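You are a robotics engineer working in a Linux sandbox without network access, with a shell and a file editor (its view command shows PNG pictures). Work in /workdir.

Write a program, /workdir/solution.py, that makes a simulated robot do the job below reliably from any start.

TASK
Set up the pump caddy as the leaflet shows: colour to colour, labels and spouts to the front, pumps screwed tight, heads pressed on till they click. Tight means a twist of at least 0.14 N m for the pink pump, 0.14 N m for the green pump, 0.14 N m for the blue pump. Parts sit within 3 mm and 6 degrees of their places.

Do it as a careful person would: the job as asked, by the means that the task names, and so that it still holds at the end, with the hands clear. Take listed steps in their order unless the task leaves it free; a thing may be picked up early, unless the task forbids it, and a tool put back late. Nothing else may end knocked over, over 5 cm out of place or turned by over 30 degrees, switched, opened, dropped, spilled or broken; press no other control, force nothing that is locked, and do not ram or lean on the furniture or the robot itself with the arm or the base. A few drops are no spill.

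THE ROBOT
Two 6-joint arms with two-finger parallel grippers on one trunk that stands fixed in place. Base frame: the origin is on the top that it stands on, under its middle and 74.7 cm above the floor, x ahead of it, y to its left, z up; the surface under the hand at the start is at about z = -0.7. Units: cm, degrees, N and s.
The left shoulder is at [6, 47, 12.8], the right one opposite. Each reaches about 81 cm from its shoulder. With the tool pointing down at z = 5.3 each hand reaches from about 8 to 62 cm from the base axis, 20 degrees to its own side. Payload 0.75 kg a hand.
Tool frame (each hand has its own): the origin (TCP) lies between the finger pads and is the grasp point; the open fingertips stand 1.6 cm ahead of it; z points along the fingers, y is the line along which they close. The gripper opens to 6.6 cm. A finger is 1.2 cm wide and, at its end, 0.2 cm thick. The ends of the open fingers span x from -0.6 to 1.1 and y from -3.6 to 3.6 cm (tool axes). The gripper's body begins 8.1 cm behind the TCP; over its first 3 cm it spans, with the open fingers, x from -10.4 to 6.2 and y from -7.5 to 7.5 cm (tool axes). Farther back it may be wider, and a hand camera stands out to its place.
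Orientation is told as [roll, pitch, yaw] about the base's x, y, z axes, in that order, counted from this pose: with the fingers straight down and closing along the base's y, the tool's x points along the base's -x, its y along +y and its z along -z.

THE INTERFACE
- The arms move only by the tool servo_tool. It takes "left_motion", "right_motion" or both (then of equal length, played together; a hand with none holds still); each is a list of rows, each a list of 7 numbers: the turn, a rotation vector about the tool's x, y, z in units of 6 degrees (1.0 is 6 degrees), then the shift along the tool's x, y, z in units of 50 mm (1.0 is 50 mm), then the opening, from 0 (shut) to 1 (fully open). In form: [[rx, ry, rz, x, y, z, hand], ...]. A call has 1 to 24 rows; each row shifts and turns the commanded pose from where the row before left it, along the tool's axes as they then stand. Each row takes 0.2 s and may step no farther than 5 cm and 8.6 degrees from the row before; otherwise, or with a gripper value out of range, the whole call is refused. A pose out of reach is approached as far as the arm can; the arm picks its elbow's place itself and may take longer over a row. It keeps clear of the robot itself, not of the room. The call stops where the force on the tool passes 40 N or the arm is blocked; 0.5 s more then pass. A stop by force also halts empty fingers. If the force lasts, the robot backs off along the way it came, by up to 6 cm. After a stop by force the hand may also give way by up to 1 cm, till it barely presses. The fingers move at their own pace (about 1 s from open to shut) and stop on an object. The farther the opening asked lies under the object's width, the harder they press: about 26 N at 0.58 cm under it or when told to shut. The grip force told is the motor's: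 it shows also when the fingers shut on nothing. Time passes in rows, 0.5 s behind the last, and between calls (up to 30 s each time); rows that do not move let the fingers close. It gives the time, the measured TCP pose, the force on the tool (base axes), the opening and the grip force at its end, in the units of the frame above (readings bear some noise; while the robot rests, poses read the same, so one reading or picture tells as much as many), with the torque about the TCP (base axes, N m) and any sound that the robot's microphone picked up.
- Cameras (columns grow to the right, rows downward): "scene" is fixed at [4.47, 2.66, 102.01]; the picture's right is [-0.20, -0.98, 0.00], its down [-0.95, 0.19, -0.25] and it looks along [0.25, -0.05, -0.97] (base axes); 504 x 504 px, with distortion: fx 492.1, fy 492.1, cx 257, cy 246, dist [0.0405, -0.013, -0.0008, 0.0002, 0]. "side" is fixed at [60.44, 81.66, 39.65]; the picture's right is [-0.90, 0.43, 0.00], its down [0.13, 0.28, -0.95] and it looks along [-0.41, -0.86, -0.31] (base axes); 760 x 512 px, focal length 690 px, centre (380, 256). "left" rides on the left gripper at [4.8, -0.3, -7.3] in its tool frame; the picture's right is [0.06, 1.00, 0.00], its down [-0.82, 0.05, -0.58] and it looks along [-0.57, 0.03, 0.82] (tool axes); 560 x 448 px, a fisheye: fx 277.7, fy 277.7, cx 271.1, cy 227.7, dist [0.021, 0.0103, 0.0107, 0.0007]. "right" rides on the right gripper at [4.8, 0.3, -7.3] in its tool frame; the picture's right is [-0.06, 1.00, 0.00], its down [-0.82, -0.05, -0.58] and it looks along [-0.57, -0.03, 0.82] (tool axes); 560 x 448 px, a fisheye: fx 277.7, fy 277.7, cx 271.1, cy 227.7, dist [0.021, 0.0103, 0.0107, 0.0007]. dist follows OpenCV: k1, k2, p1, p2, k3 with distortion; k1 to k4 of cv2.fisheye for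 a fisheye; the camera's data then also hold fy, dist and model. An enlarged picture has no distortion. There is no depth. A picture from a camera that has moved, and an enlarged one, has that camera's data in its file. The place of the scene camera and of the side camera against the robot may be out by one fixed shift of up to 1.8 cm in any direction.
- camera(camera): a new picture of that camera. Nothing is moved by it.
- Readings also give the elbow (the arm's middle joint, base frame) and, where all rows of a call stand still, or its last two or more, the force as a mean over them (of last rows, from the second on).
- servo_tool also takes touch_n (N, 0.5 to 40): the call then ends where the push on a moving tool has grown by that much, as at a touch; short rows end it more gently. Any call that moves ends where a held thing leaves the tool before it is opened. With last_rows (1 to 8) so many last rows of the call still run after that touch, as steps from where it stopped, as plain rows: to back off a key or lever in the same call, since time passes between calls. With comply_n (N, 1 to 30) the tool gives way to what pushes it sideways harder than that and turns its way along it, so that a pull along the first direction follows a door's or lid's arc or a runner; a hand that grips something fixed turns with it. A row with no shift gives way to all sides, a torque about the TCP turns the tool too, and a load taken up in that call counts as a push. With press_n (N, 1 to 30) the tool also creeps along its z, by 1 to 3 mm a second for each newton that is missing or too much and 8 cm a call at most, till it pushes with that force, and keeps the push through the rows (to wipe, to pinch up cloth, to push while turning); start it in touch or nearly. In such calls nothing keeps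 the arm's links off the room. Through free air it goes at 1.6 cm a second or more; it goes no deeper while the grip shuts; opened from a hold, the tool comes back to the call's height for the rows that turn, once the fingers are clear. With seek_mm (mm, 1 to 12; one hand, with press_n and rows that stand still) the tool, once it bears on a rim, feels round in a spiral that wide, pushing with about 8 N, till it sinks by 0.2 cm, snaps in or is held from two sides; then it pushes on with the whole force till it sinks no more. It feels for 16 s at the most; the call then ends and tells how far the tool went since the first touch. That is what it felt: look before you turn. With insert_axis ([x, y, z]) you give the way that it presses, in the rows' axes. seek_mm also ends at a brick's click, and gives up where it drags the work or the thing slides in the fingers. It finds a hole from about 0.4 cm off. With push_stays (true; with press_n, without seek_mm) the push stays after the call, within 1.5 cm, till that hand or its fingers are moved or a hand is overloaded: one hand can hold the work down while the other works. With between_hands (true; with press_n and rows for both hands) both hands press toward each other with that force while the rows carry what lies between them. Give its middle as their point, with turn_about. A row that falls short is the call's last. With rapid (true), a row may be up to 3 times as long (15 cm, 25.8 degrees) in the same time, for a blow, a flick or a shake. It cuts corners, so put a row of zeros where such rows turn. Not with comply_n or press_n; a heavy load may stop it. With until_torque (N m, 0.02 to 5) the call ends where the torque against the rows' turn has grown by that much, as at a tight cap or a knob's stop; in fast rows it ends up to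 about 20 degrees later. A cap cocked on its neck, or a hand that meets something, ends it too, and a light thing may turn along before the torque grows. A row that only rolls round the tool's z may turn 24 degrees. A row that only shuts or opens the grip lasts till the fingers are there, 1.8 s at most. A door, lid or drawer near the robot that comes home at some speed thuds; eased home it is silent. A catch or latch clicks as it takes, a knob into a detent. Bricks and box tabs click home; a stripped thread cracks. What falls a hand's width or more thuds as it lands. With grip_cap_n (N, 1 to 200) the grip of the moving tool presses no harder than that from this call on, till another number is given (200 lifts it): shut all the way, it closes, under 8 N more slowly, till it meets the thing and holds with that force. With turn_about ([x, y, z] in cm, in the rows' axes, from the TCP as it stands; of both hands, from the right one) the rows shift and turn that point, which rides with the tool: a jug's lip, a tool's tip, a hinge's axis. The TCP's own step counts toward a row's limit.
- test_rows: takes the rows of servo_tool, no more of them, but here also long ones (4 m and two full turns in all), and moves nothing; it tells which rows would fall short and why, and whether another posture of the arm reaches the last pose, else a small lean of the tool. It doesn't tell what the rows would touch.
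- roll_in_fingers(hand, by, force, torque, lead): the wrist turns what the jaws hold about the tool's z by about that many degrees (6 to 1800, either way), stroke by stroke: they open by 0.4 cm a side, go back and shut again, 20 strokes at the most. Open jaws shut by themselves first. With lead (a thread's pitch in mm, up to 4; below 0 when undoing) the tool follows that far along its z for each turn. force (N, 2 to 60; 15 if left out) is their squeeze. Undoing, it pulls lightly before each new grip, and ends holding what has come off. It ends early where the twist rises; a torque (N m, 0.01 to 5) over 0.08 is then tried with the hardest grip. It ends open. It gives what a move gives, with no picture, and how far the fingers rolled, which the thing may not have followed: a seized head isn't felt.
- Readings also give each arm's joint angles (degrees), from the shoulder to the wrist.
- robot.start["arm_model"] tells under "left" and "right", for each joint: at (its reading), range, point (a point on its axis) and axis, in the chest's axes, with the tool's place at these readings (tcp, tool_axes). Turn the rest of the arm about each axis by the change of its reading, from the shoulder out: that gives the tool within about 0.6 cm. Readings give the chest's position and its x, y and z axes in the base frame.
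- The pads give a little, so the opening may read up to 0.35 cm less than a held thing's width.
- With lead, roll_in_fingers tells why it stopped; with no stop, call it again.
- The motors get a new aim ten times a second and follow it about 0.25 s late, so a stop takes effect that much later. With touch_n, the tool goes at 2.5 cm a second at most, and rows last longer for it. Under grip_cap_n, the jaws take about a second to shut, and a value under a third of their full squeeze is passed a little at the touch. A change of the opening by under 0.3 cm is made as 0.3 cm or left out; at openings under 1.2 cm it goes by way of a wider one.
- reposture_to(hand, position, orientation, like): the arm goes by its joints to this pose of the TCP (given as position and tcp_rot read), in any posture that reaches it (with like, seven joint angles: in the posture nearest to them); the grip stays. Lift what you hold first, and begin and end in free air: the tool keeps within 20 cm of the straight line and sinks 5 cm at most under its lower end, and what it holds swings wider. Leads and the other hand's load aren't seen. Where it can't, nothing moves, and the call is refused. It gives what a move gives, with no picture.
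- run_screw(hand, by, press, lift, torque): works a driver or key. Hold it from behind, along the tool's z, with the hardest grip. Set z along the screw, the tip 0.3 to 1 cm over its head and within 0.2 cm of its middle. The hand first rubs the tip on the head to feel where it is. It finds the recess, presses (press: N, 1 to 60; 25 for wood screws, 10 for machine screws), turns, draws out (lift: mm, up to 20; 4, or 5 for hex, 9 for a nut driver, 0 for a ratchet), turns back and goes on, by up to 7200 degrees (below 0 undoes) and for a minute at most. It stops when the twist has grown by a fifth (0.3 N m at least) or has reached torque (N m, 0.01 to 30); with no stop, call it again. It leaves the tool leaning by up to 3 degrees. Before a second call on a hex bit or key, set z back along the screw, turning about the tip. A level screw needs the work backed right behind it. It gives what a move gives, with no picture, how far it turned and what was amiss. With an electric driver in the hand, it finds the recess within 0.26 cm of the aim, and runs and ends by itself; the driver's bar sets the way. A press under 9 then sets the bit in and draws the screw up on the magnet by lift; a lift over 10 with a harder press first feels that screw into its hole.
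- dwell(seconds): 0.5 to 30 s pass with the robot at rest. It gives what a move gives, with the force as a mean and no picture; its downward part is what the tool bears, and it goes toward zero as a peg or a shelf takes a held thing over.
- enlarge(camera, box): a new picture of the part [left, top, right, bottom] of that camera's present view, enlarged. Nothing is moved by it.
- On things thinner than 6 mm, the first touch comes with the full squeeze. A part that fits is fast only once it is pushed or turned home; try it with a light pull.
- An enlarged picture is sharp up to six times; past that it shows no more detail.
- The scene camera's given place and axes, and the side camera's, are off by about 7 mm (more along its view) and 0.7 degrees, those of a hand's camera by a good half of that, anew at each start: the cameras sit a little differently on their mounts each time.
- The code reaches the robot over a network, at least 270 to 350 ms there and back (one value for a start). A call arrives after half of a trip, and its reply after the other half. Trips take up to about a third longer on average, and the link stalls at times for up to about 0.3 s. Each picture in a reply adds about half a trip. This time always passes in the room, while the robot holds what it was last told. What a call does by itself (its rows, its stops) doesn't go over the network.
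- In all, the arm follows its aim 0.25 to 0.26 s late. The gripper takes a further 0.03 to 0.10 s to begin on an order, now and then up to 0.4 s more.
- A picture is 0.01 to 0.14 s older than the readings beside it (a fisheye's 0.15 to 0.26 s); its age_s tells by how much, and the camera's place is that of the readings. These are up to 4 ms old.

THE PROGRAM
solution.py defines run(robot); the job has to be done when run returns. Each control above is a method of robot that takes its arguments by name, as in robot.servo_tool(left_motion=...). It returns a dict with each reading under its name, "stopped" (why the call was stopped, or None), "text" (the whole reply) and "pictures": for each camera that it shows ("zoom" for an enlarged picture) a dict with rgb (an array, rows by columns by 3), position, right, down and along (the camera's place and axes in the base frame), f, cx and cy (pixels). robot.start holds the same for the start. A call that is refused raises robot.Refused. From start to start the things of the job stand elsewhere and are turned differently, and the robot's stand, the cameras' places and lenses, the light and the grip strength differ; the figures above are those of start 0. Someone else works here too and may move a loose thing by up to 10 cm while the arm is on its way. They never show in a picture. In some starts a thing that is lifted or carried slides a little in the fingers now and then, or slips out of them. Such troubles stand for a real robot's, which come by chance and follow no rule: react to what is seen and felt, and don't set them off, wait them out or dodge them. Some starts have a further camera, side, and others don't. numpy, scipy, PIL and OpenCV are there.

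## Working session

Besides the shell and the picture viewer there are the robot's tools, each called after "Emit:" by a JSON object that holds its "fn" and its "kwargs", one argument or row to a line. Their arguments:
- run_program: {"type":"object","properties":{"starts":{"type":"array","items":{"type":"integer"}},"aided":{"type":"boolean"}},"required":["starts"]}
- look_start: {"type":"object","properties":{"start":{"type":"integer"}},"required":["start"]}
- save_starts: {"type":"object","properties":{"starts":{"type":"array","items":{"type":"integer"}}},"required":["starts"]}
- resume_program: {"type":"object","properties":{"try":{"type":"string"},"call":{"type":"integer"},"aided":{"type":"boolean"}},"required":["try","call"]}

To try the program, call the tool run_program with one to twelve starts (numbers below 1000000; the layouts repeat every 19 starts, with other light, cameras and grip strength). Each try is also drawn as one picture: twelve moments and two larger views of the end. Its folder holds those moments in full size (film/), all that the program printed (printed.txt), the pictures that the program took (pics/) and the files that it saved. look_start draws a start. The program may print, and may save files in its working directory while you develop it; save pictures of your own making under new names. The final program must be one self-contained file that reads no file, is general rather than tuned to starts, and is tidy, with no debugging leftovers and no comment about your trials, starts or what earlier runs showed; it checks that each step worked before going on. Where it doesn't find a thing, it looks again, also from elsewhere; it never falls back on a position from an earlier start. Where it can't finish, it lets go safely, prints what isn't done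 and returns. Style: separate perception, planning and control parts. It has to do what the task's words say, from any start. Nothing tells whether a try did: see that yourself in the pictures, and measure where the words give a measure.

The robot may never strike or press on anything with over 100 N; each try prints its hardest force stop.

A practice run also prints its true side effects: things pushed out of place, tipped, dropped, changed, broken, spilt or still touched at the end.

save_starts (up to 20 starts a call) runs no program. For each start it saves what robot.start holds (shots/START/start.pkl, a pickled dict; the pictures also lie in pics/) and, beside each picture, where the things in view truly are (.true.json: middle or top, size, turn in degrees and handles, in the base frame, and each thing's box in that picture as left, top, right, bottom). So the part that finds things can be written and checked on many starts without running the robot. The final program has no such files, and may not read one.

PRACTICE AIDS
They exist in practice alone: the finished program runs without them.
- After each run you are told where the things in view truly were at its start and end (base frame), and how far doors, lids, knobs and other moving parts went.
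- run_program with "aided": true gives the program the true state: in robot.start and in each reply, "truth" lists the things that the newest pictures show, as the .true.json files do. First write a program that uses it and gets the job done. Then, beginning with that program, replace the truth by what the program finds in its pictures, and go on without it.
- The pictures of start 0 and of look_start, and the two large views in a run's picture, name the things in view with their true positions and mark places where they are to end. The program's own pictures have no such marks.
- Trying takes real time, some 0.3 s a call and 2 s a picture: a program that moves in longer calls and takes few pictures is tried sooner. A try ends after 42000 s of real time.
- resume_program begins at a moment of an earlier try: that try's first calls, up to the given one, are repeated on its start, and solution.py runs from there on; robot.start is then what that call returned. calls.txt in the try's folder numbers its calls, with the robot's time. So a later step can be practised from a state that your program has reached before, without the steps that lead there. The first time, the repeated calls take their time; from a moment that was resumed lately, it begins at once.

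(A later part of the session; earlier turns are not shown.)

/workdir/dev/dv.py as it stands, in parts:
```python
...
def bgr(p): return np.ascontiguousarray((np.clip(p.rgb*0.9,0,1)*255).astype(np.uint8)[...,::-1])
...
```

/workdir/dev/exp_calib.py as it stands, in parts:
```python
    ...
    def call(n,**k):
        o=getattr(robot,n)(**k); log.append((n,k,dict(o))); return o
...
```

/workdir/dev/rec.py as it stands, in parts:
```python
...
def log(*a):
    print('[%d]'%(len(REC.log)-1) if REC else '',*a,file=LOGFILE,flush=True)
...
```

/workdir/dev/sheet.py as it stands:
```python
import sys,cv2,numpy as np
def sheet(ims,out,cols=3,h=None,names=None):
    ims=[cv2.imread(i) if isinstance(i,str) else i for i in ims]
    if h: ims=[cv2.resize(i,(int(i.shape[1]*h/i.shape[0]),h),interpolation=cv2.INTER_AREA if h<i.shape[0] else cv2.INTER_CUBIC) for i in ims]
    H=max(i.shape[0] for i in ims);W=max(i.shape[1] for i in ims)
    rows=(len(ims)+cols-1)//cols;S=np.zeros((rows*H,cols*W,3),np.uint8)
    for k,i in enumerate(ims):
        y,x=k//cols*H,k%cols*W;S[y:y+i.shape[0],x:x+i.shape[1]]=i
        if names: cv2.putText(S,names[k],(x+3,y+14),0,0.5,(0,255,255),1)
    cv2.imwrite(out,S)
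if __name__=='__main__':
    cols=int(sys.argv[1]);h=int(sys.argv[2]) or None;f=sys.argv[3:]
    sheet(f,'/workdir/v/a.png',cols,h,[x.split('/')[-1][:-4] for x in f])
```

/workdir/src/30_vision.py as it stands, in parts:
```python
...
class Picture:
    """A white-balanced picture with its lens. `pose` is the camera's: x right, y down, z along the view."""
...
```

```bash
cd /workdir; grep -v cand runs/010_start0/log.txt
```

```text
[18] view left [69.78 23.48 62.10 -0.65 89.29 10.96] 6
[19] mount sup 0.68 [-0.03 -0.12  0.62 -0.00  0.13  0.05]
[19] fix left sup 0.39 n 102 [-2.56 -0.97  0.93 -1.65 -3.78 -1.81] 45
[20] view left [ 59.26  36.39  39.33   4.70 101.53 -58.50] 6
[21] mount sup 0.66 [-0.03 -0.11  0.62 -0.00  0.16  0.08]
[21] fix left sup 0.92 n 274 [ 2.65 -1.95  0.39  1.38  0.03  0.03] 45
[23] view left [  62.39   35.92   49.97   10.23   82.52  143.60] 22
[24] fix left sup 0.89 n 336 [ 0.59  0.35  0.10  0.29 -0.04 -0.04] 12
[26] view left [  67.13   33.73   53.96   -5.54   79.32 -151.53] 22
[27] fix left sup 0.93 n 316 [-0.05 -0.08  0.06  0.09  0.18 -0.84] 12
[28] view left [ 53.18  18.17  85.93  17.48  63.27 -50.48] 22
[29] fix left sup 0.93 n 301 [-0.59 -0.44 -0.27 -0.11  0.08  0.27] 12
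[29] calib [-0.25 -1.01  1.50 -1.18 -0.96 -1.66  0.00 -0.15 -0.18  0.27 -0.28  0.00] [ 4.00 -2.04  0.16 -0.00 -0.00  0.02] [ 0.02 -0.10  0.58  0.00  0.01  0.00]
[31] view right [62.47  1.00 93.63 -0.09 80.80  1.20] 30
[32] mount sup 0.73 [-0.33 -0.25  0.06  0.12 -0.01 -0.05]
[32] fix right sup 0.92 n 237 [ 2.62 -2.11  0.09 -1.38  0.59 -2.96] 45
[33] view right [69.16 26.40 67.29 -4.26 86.63 85.20] 45
[34] fix right sup 0.91 n 274 [ 0.04 -0.04 -0.14 -0.05 -0.23 -0.01] 20
[36] view right [ 55.10  26.61  66.69   1.50  86.85 -89.16] 45
[37] fix right sup 0.93 n 303 [-0.05 -0.13 -0.06 -0.05 -0.25 -0.03] 12
[38] view right [ 63.39  38.24  46.11  -6.37 109.98 -21.94] 45
[39] fix right sup 0.91 n 335 [-0.03  0.06  0.04 -0.06  0.07  0.02] 6
[39] calib [-0.14  0.10 -0.05  1.28 -0.05  1.98  0.00  0.20 -0.00  0.01 -0.02 -0.00] [ 2.50 -1.65  0.24 -0.00  0.00 -0.01] [-0.34 -0.25  0.07  0.00 -0.00 -0.00]
[40] trough (array([ 0.06, 14.90, -1.00]), 0) 
[40] pink bottle (array([-28.42,  -2.45,  -0.59]), 71) [ 1.00  0.00  0.00  0.00]
[40] green bottle (array([-16.24,   8.22,  -0.86]), 31) [ 1.00  0.00  0.00  0.00]
[40] blue bottle (array([-32.12,   9.34,   2.33]), -73) [ 0.00 -1.00 -1.00  0.00]
[40] pink pump (array([25.39, -3.00,  8.77]), -1) 
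[40] green pump (array([ 25.38,  10.95,   8.75]), 4) 
[40] blue pump (array([ 25.39,   3.99,   8.77]), -4) 
[40] pink head (array([ 17.46,   4.00,   0.23]), 0) 
[40] green head (array([17.58, -2.88, -0.19]), 0) 
[40] blue head (array([17.54, 11.09, -0.10]), 0) 
[43] fix left sup 0.61 n 61 [ 0.09 -0.00 -0.04  0.05  0.02 -0.03] 6
[43] measure trough sup 0.61 n 80 [ 0.13 -0.26 -0.26 -0.06 -0.04 -0.17]
[45] fix left sup 0.16 n 24 [-0.04 -0.01 -0.01 -0.01  0.05 -0.12] 6
[45] measure trough sup 0.38 n 47 [-0.20 -0.06 -0.19  0.03 -0.04 -0.97]
[47] fix left sup 0.65 n 37 [-0.16 -0.06 -0.12  0.22  0.02 -0.14] 6
[47] measure trough sup 0.67 n 82 [-0.81 -0.02  0.35 -0.02  0.00  0.71]
[49] fix left sup 0.00 n 0 [ 0.00  0.00  0.00  0.00  0.00  0.00] 6
[49] measure pink bottle sup 0.43 n 53 [ 0.16 -0.53  0.16  0.03  0.02  0.33]
[51] fix left sup 0.00 n 0 [ 0.00  0.00  0.00  0.00  0.00  0.00] 12
[51] measure pink bottle sup 0.74 n 100 [-1.06 -0.73  0.24 -0.37  0.05  2.78]
[54] fix left sup 0.69 n 82 [-0.16  0.42 -0.04 -0.16  0.45  0.33] 12
[54] measure pink bottle sup 0.25 n 35 [ 0.06  0.44  0.05  0.13 -0.07  0.41]
[56] fix left sup 0.09 n 3 [-0.00  0.06 -0.03  0.10  0.20  0.01] 6
[56] measure pink bottle sup 0.10 n 13 [-0.03 -0.46 -0.05 -0.00 -0.01 -1.37]
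[59] fix left sup 0.92 n 155 [ 0.16  0.01  0.08 -0.02 -0.35 -0.26] 6
[59] measure green bottle sup 0.56 n 75 [ 0.11  0.05  0.20 -0.26  0.31  0.89]
[61] fix left sup 0.58 n 31 [ 0.05  0.05  0.01  0.12 -0.08  0.00] 6
[61] measure green bottle sup 0.49 n 64 [-1.03 -0.22 -0.28 -0.20  0.15  3.29]
[64] fix left sup 0.40 n 31 [-0.03  0.00 -0.02  0.04  0.29 -0.13] 6
[64] measure green bottle sup 0.38 n 49 [ 0.42 -0.54 -0.00  0.25  0.03  2.53]
[66] fix left sup 0.94 n 109 [-0.09  0.17 -0.06  0.28  0.30  0.18] 6
[66] measure green bottle sup 0.58 n 76 [-0.08 -0.58  0.34  0.26 -0.14 -0.68]
[70] fix right sup 0.90 n 98 [ 0.00 -0.00  0.01  0.06  0.01  0.03] 6
[70] measure trough sup 0.96 n 151 [ 0.11  0.15  0.25 -0.23  0.07 -0.29]
[72] fix right sup 0.57 n 60 [ 0.00 -0.00 -0.03  0.04 -0.12 -0.04] 12
[72] measure trough sup 0.90 n 114 [ 0.35 -0.40  0.51  0.27  0.30 -0.15]
[75] fix right sup 0.62 n 99 [-0.09  0.06 -0.02  0.08  0.01 -0.24] 12
[75] measure trough sup 0.93 n 84 [-0.02  0.87 -0.28 -0.51 -0.09  0.82]
[78] fix right sup 0.85 n 51 [ 0.06 -0.01  0.01  0.05 -0.09 -0.08] 6
[78] measure trough sup 0.79 n 96 [ 0.13 -0.20  0.40 -0.02 -0.34 -0.83]
[80] fix right sup 0.70 n 49 [ 0.02  0.06 -0.01  0.04 -0.11 -0.05] 6
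[80] measure pink head sup 0.91 n 63 [ 0.06 -0.00 -0.00 -0.00 -0.01 -0.07]
[83] fix right sup 0.77 n 94 [ 0.02 -0.09 -0.02  0.06 -0.05  0.19] 6
[83] measure pink head sup 0.97 n 72 [ 0.07  0.06 -0.30  0.05  0.05  1.16]
[85] fix right sup 0.79 n 96 [-0.02 -0.02  0.00  0.11 -0.04  0.05] 6
[85] measure pink head sup 0.99 n 71 [ 0.00  0.00  0.00  0.06  0.05  0.09]
[89] fix right sup 0.86 n 106 [-0.01  0.02  0.03  0.05 -0.11 -0.03] 6
[89] measure pink head sup 1.00 n 66 [-0.07 -0.02  0.08  0.17  0.04 -1.35]
[91] fix right sup 0.93 n 175 [ 0.02 -0.01  0.04  0.03  0.10 -0.01] 6
[91] measure green head sup 0.96 n 69 [-0.14  0.00  0.09  0.02  0.04  0.52]
[94] fix right sup 0.94 n 98 [ 0.02  0.03 -0.07 -0.15 -0.10 -0.00] 6
[94] measure green head sup 0.96 n 70 [ 0.19 -0.01  0.02  0.08  0.07  0.89]
[96] fix right sup 0.46 n 7 [-0.00 -0.02 -0.07 -0.04 -0.14  0.02] 6
[96] measure green head sup 1.00 n 45 [-0.05  0.23  0.02 -0.24 -0.03 -1.60]
[98] fix right sup 0.92 n 87 [-0.03  0.02  0.01  0.05  0.04 -0.03] 6
[98] measure green head sup 0.91 n 64 [ 0.04 -0.10 -0.13 -0.11  0.05 -0.42]
[100] fix right sup 0.82 n 101 [ 0.00  0.01  0.02  0.05  0.03 -0.03] 6
[100] measure pink pump sup 0.88 n 59 [ 0.10  0.04 -0.24  0.04  0.11  0.47]
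[103] fix right sup 0.96 n 42 [ 0.03  0.01 -0.01 -0.03 -0.10  0.04] 6
[103] measure pink pump sup 0.41 n 29 [ 0.01  0.06  0.02 -0.04  0.04 -0.17]
[106] fix right sup 0.00 n 0 [ 0.00  0.00  0.00  0.00  0.00  0.00] 6
[106] measure pink pump sup 0.51 n 36 [-0.17 -0.16  0.10  0.08 -0.05  0.22]
[109] fix right sup 0.93 n 93 [ 0.01 -0.00 -0.02  0.00 -0.01 -0.01] 6
[109] measure pink pump sup 0.36 n 25 [ 0.06  0.14 -0.13 -0.00 -0.02 -0.09]
[111] fix right sup 0.58 n 12 [-0.00  0.00  0.01  0.00  0.04  0.00] 6
[111] measure blue pump sup 0.85 n 61 [ 0.17  0.09 -0.27  0.08  0.05  0.60]
[113] fix right sup 0.00 n 0 [ 0.00  0.00  0.00  0.00  0.00  0.00] 6
[113] measure blue pump sup 0.79 n 56 [-0.19 -0.07  0.05  0.07 -0.11  0.08]
[116] fix right sup 0.84 n 121 [ 0.02  0.01 -0.00 -0.02 -0.02 -0.01] 6
[116] measure blue pump sup 0.52 n 37 [ 0.16 -0.04 -0.09  0.00  0.07  0.18]
[119] fix right sup 0.75 n 20 [-0.01 -0.01  0.03 -0.01  0.07  0.04] 6
[119] measure blue pump sup 0.80 n 57 [ 0.02  0.00  0.08  0.13 -0.02 -0.74]
```

```bash
cd /workdir && cat > dev/kv.py <<'EOF'
# usage: kv.py RUN cols height crop(0/1) call[,call..]|name  -> v/a.png
from dv import *
def load(run):
    d=glob.glob(f'/workdir/runs/{run}*')[0]
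    return pickle.load(open(d+'/log.pkl','rb')),pickle.load(open(d+'/kept.pkl','rb'))
def pic(L,e):
    data=list(L[e['call']][2]['pictures'].values())[0]; p=Picture(data,e['white']); p.pose=e['pose']; return p
def overlay(L,es,k=2,crop=False,marks=True):
    p=pic(L,es[-1]); im=cv2.resize(bgr(p),None,fx=k,fy=k,interpolation=cv2.INTER_CUBIC)
    for e in es if marks else ():
        for x,y,m,s in e['marks']: cv2.circle(im,(int((x+.5)*k*16-8),int((y+.5)*k*16-8)),8*k,(0,255,0) if abs(m)<1.3 and s>.25 else (0,0,255) if s>.25 else (255,0,255),-1,cv2.LINE_AA,4)
    m=es[-1]['marks']
    if crop and len(m):
        c=(m[:,:2].min(0)+m[:,:2].max(0))/2*k; r=int((np.ptp(m[:,:2],axis=0).max()/2+15)*k); x,y=c.astype(int)
        im=cv2.copyMakeBorder(im,r,r,r,r,0)[y:y+2*r,x:x+2*r]
    return im
if __name__=='__main__':
    run,cols,h,crop,sel=sys.argv[1:6]; L,K=load(run)
    if sel[0].isdigit(): calls=[int(c) for c in sel.split(',')]
    else: calls=sorted({e['call'] for e in K if sel in e['things'][0][0]})
    ims=[]
    for c in calls:
        es=[e for e in K if e['call']==c]
        ims.append(overlay(L,es,3 if int(crop) else 2,int(crop)) if es else np.ascontiguousarray(list(L[c][2]['pictures'].values())[0]['rgb'][...,::-1]))
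    sheet(ims,'/workdir/v/a.png',int(cols),int(h),[str(c) for c in calls])
EOF
cd dev; python3 kv.py 010_start0 4 420 1 bottle; cp ../v/a.png ../v/b.png;  python3 kv.py 010_start0 4 420 1 43,45,47,70,72,75,78,19
```

```text
(no output)
```

View /workdir/v/b.png

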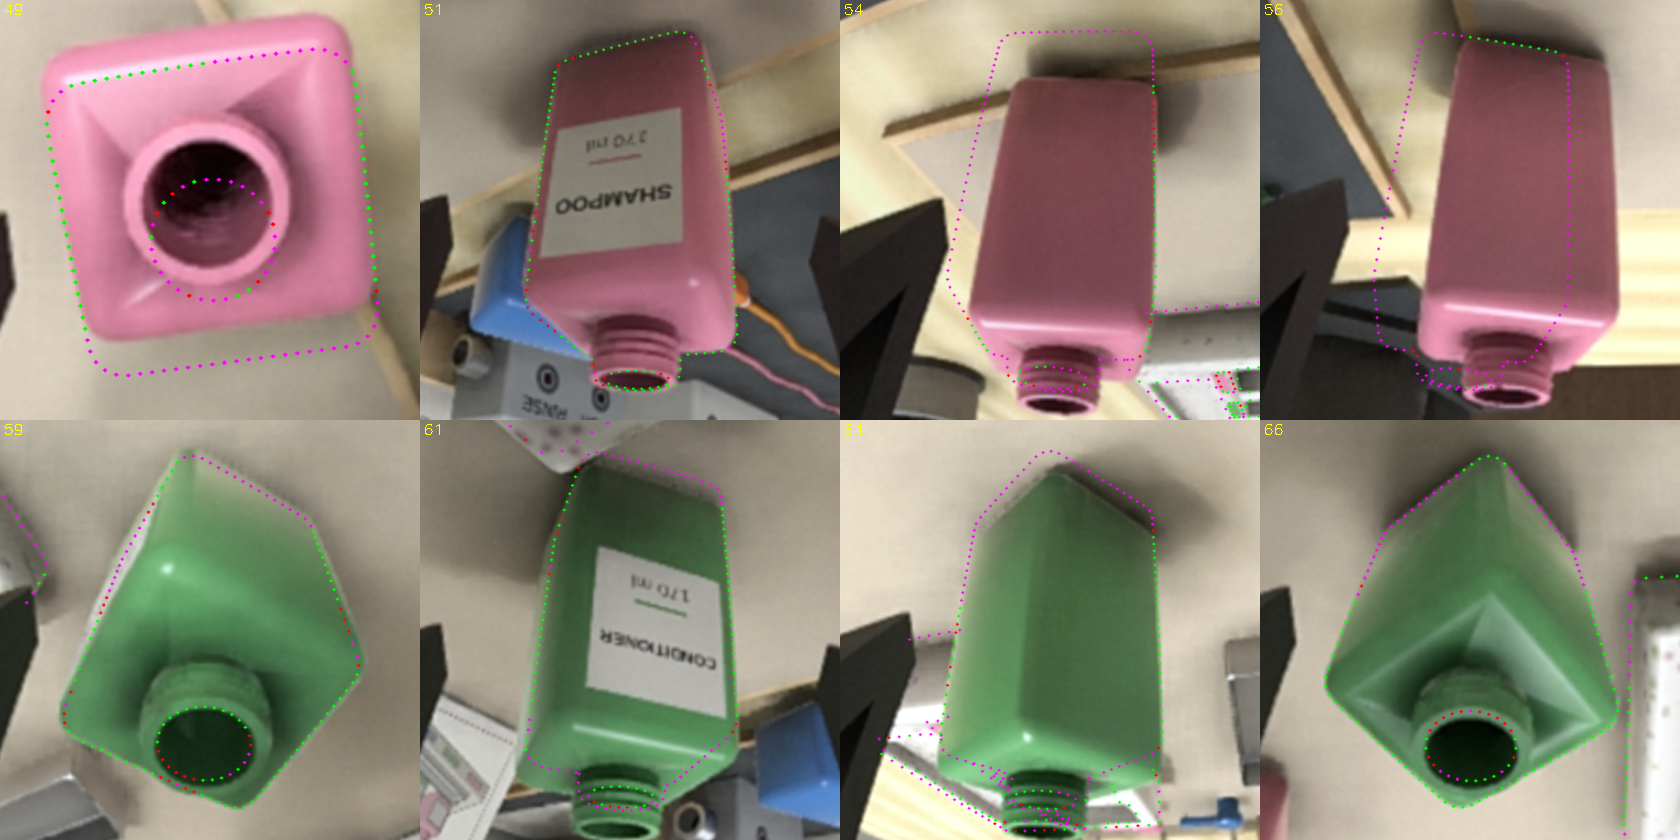

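View /workdir/v/a.png

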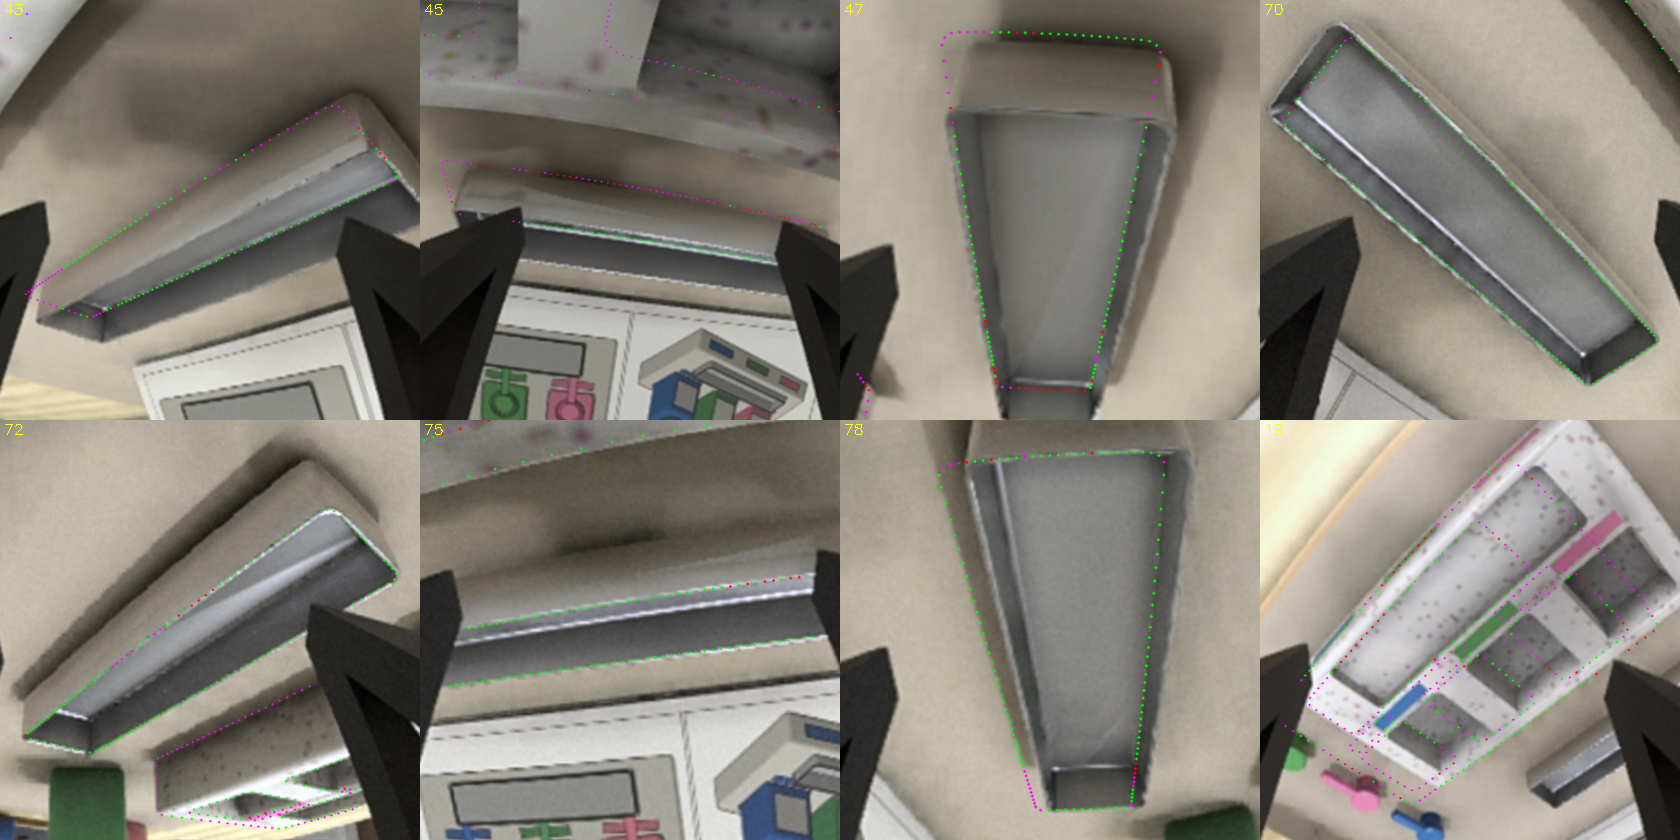

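View /workdir/runs/010_start4/film.png

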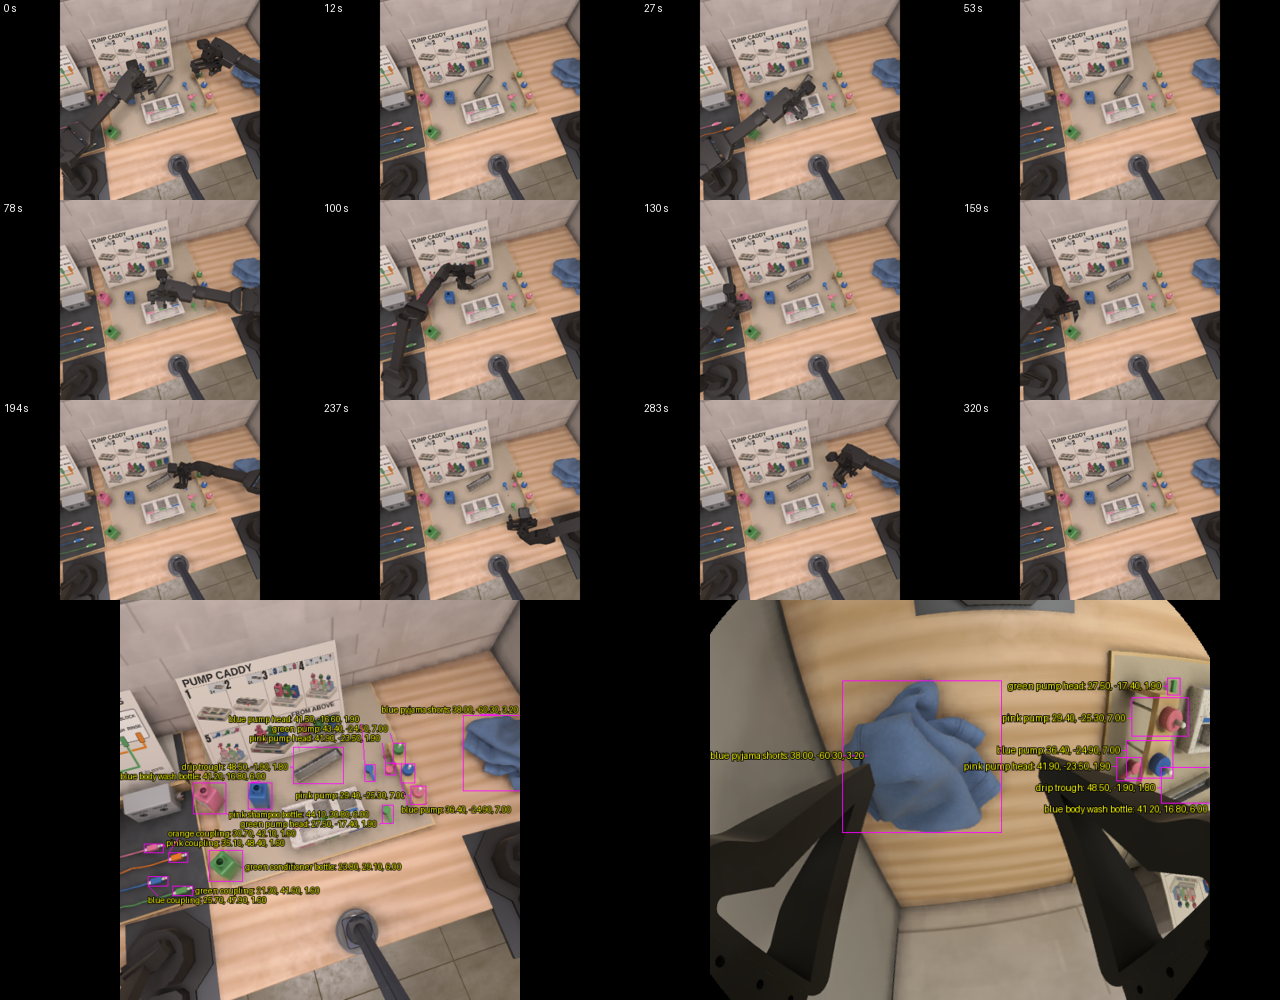

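```bash
cd /workdir && wc -l src/*.py dev/*.py && cat src/00_head.py src/10_geometry.py
```

```text
    30 src/00_head.py
   148 src/10_geometry.py
   211 src/20_models.py
   147 src/25_parts.py
   266 src/30_vision.py
   132 src/32_search.py
    88 src/35_calib.py
   203 src/40_sight.py
   229 src/50_planning.py
   177 src/60_control.py
    61 src/70_task.py
    14 dev/an1.py
    21 dev/an2.py
     3 dev/build.py
    25 dev/cam0.py
    19 dev/col.py
    21 dev/dv.py
    45 dev/exp_calib.py
    12 dev/exp_park.py
    21 dev/exp_settle.py
    20 dev/exp_shapes.py
    30 dev/exp_sync.py
    28 dev/kin0.py
    25 dev/kv.py
    32 dev/lib0.py
    22 dev/rec.py
    48 dev/shapefit.py
    13 dev/sheet.py
    16 dev/t1.py
    26 dev/t10.py
    14 dev/t11.py
     6 dev/t12.py
    17 dev/t2.py
    19 dev/t3.py
    22 dev/t4.py
    11 dev/t5.py
    19 dev/t6.py
    14 dev/t7.py
     6 dev/t8.py
    10 dev/t9.py
  2271 total
"""Sets up the pump caddy: drip trough, bottles, pumps and pump heads, in the leaflet's order.

Parts of the program:
  geometry    poses and the arms' kinematics
  models      the shapes of the parts and of the fingers
  perception  pictures, fitting of models to edges, finding the parts, calibration of the arms
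  planning    choice of grips, arms and free places
  control     moving an arm precisely in spite of its friction
  task        the steps of the job, each with its check

Lengths are in cm; joint angles are in degrees, other angles in radians unless a name says otherwise.
"""
import functools
import itertools
import math
import re

import cv2
import numpy as np
from scipy.spatial import ConvexHull
from scipy.spatial.distance import cdist
from scipy.spatial.transform import Rotation

COLOURS = ("pink", "green", "blue")
SIDES = ("left", "right")
DEG = math.pi / 180


class Trouble(Exception):
    """A step did not go as planned."""


# ======================================================================================
# Geometry
# ======================================================================================

X, Y, Z = np.eye(3)
FINGERS_DOWN = np.diag([-1.0, 1.0, -1.0])


def unit(v):
    v = np.asarray(v, float)
    return v / np.maximum(np.linalg.norm(v, axis=-1, keepdims=True), 1e-12)


def rot(vector):
    return cv2.Rodrigues(np.asarray(vector, float).reshape(3, 1))[0]


def rot_vector(matrix):
    return Rotation.from_matrix(matrix).as_rotvec()


def rot_between(start, end):
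    """The least turn that takes one direction to another."""
    axis, cosine = np.cross(unit(start), unit(end)), unit(start) @ unit(end)
    return rot((unit(axis) if np.linalg.norm(axis) > 1e-9 else Y) * math.atan2(np.linalg.norm(axis), cosine))


def pose(rotation=None, position=None):
    T = np.eye(4)
    if rotation is not None:
        T[:3, :3] = rotation
    if position is not None:
        T[:3, 3] = position
    return T


def level_pose(x, y, z, yaw=0.0):
    return pose(rot(Z * yaw), [x, y, z])


def inverse(T):
    return pose(T[:3, :3].T, -T[:3, :3].T @ T[:3, 3])


def apply(T, points):
    return np.asarray(points, float) @ T[:3, :3].T + T[:3, 3]


def shifted(T, shift):
    return pose(T[:3, :3], T[:3, 3] + shift)


def nudged(T, twist):
    """T shifted by twist[:3] and turned about its own origin by twist[3:], both in the outer axes."""
    return pose(rot(twist[3:]) @ T[:3, :3], T[:3, 3] + twist[:3])


def twist_between(start, end):
    return np.r_[end[:3, 3] - start[:3, 3], rot_vector(end[:3, :3] @ start[:3, :3].T)]


def blend(start, end, share):
    return nudged(start, share * twist_between(start, end))


def wrap(angle, period=2 * math.pi):
    return (angle + period / 2) % period - period / 2


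def heading(vector):
    return math.atan2(vector[1], vector[0])


def yaw_of(T):
    return heading(T[:3, 0])


def tilt_of(T):
    return math.acos(np.clip(T[2, 2], -1, 1))


def cross_matrix(v):
    return np.array([[0, -v[2], v[1]], [v[2], 0, -v[0]], [-v[1], v[0], 0.0]])


def spread(shift, turn):
    """Covariance of a pose from standard deviations: cm and degrees, each one value or three."""
    return np.diag(np.r_[np.broadcast_to(shift, 3), np.broadcast_to(turn, 3) * DEG] ** 2)


class Kinematics:
    """The six joints of one arm as its motors read them: waist, shoulder, elbow and a ball wrist."""

    JOINTS = [0, 1, 3, 4, 5, 6]

    def __init__(self, start, side):
        model = start["arm_model"][side]
        chest = pose(Rotation.from_matrix(np.array(start["chest axes"]).T).as_matrix(), start["chest position"])
        self.limits = np.array(model["range"])[self.JOINTS]
        self.points = apply(chest, np.array(model["point"])[self.JOINTS])
        self.axes = unit(np.array(model["axis"])[self.JOINTS] @ chest[:3, :3].T)
        self.tool = chest @ pose(Rotation.from_matrix(np.array(model["tool_axes"]).T).as_matrix(), model["tcp"])
        self.tool, self.points, self.axes = self.chain(-np.array(model["at"])[self.JOINTS])  # all joints at zero
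        self.shoulder, elbow, wrist = self.points[[1, 2, 4]]
        self.upper, self.fore = elbow - self.shoulder, wrist - elbow
        self.wrist_in_tool = apply(inverse(self.tool), wrist)

    def chain(self, q):
        """The tool's pose, and a point on each joint's axis and that axis."""
        R, t = np.eye(3), np.zeros(3)
        points, axes = np.empty((6, 3)), np.empty((6, 3))
        for i in range(6):
            points[i], axes[i] = R @ self.points[i] + t, R @ self.axes[i]
            turn = rot(axes[i] * (q[i] * DEG))
            R, t = turn @ R, turn @ (t - points[i]) + points[i]
        return pose(R, t) @ self.tool, points, axes

    def forward(self, q):
        return self.chain(q)[0]

    def jacobian(self, q):
        """The tool's pose and its twist for each degree of each joint."""
        T, points, axes = self.chain(q)
        return T, np.vstack([np.cross(axes, T[:3, 3] - points).T, axes.T]) * DEG

    def solve(self, target):
        """Joint angles for the target, with the elbow up and the wrist bent down; None if it is too far."""
        x, y, z = apply(target, self.wrist_in_tool) - self.shoulder
        upper, fore = np.linalg.norm(self.upper), np.linalg.norm(self.fore)
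        cosine = (x * x + y * y + z * z - upper ** 2 - fore ** 2) / (2 * upper * fore)
        if abs(cosine) > 1:
            return None
        bend, lean = math.acos(cosine), math.atan2(self.upper[0], self.upper[2])
        waist = math.atan2(y, x)
        shoulder = math.atan2(math.hypot(x, y), z) - math.atan2(fore * math.sin(bend), upper + fore * cosine) - lean
        R = rot(-Y * (shoulder + bend + lean)) @ rot(-Z * waist) @ target[:3, :3] @ self.tool[:3, :3].T
        angles = np.array([waist, shoulder, bend + lean, math.atan2(R[1, 2], R[0, 2]),
                           math.acos(np.clip(R[2, 2], -1, 1)), math.atan2(R[2, 1], -R[2, 0])])
        return angles / DEG * np.sign(self.axes[range(6), [2, 1, 1, 2, 1, 2]])

    def refine(self, q, target):
        """The joint angles close to q that give the target exactly."""
        T, J = self.jacobian(q)
        weight = np.r_[[1 / 0.015] * 3, [1 / (0.05 * DEG)] * 3]
        J, miss = J * weight[:, None], twist_between(T, target) * weight
        return q + np.linalg.solve(J.T @ J + np.eye(6) / 0.035 ** 2, J.T @ miss)
```

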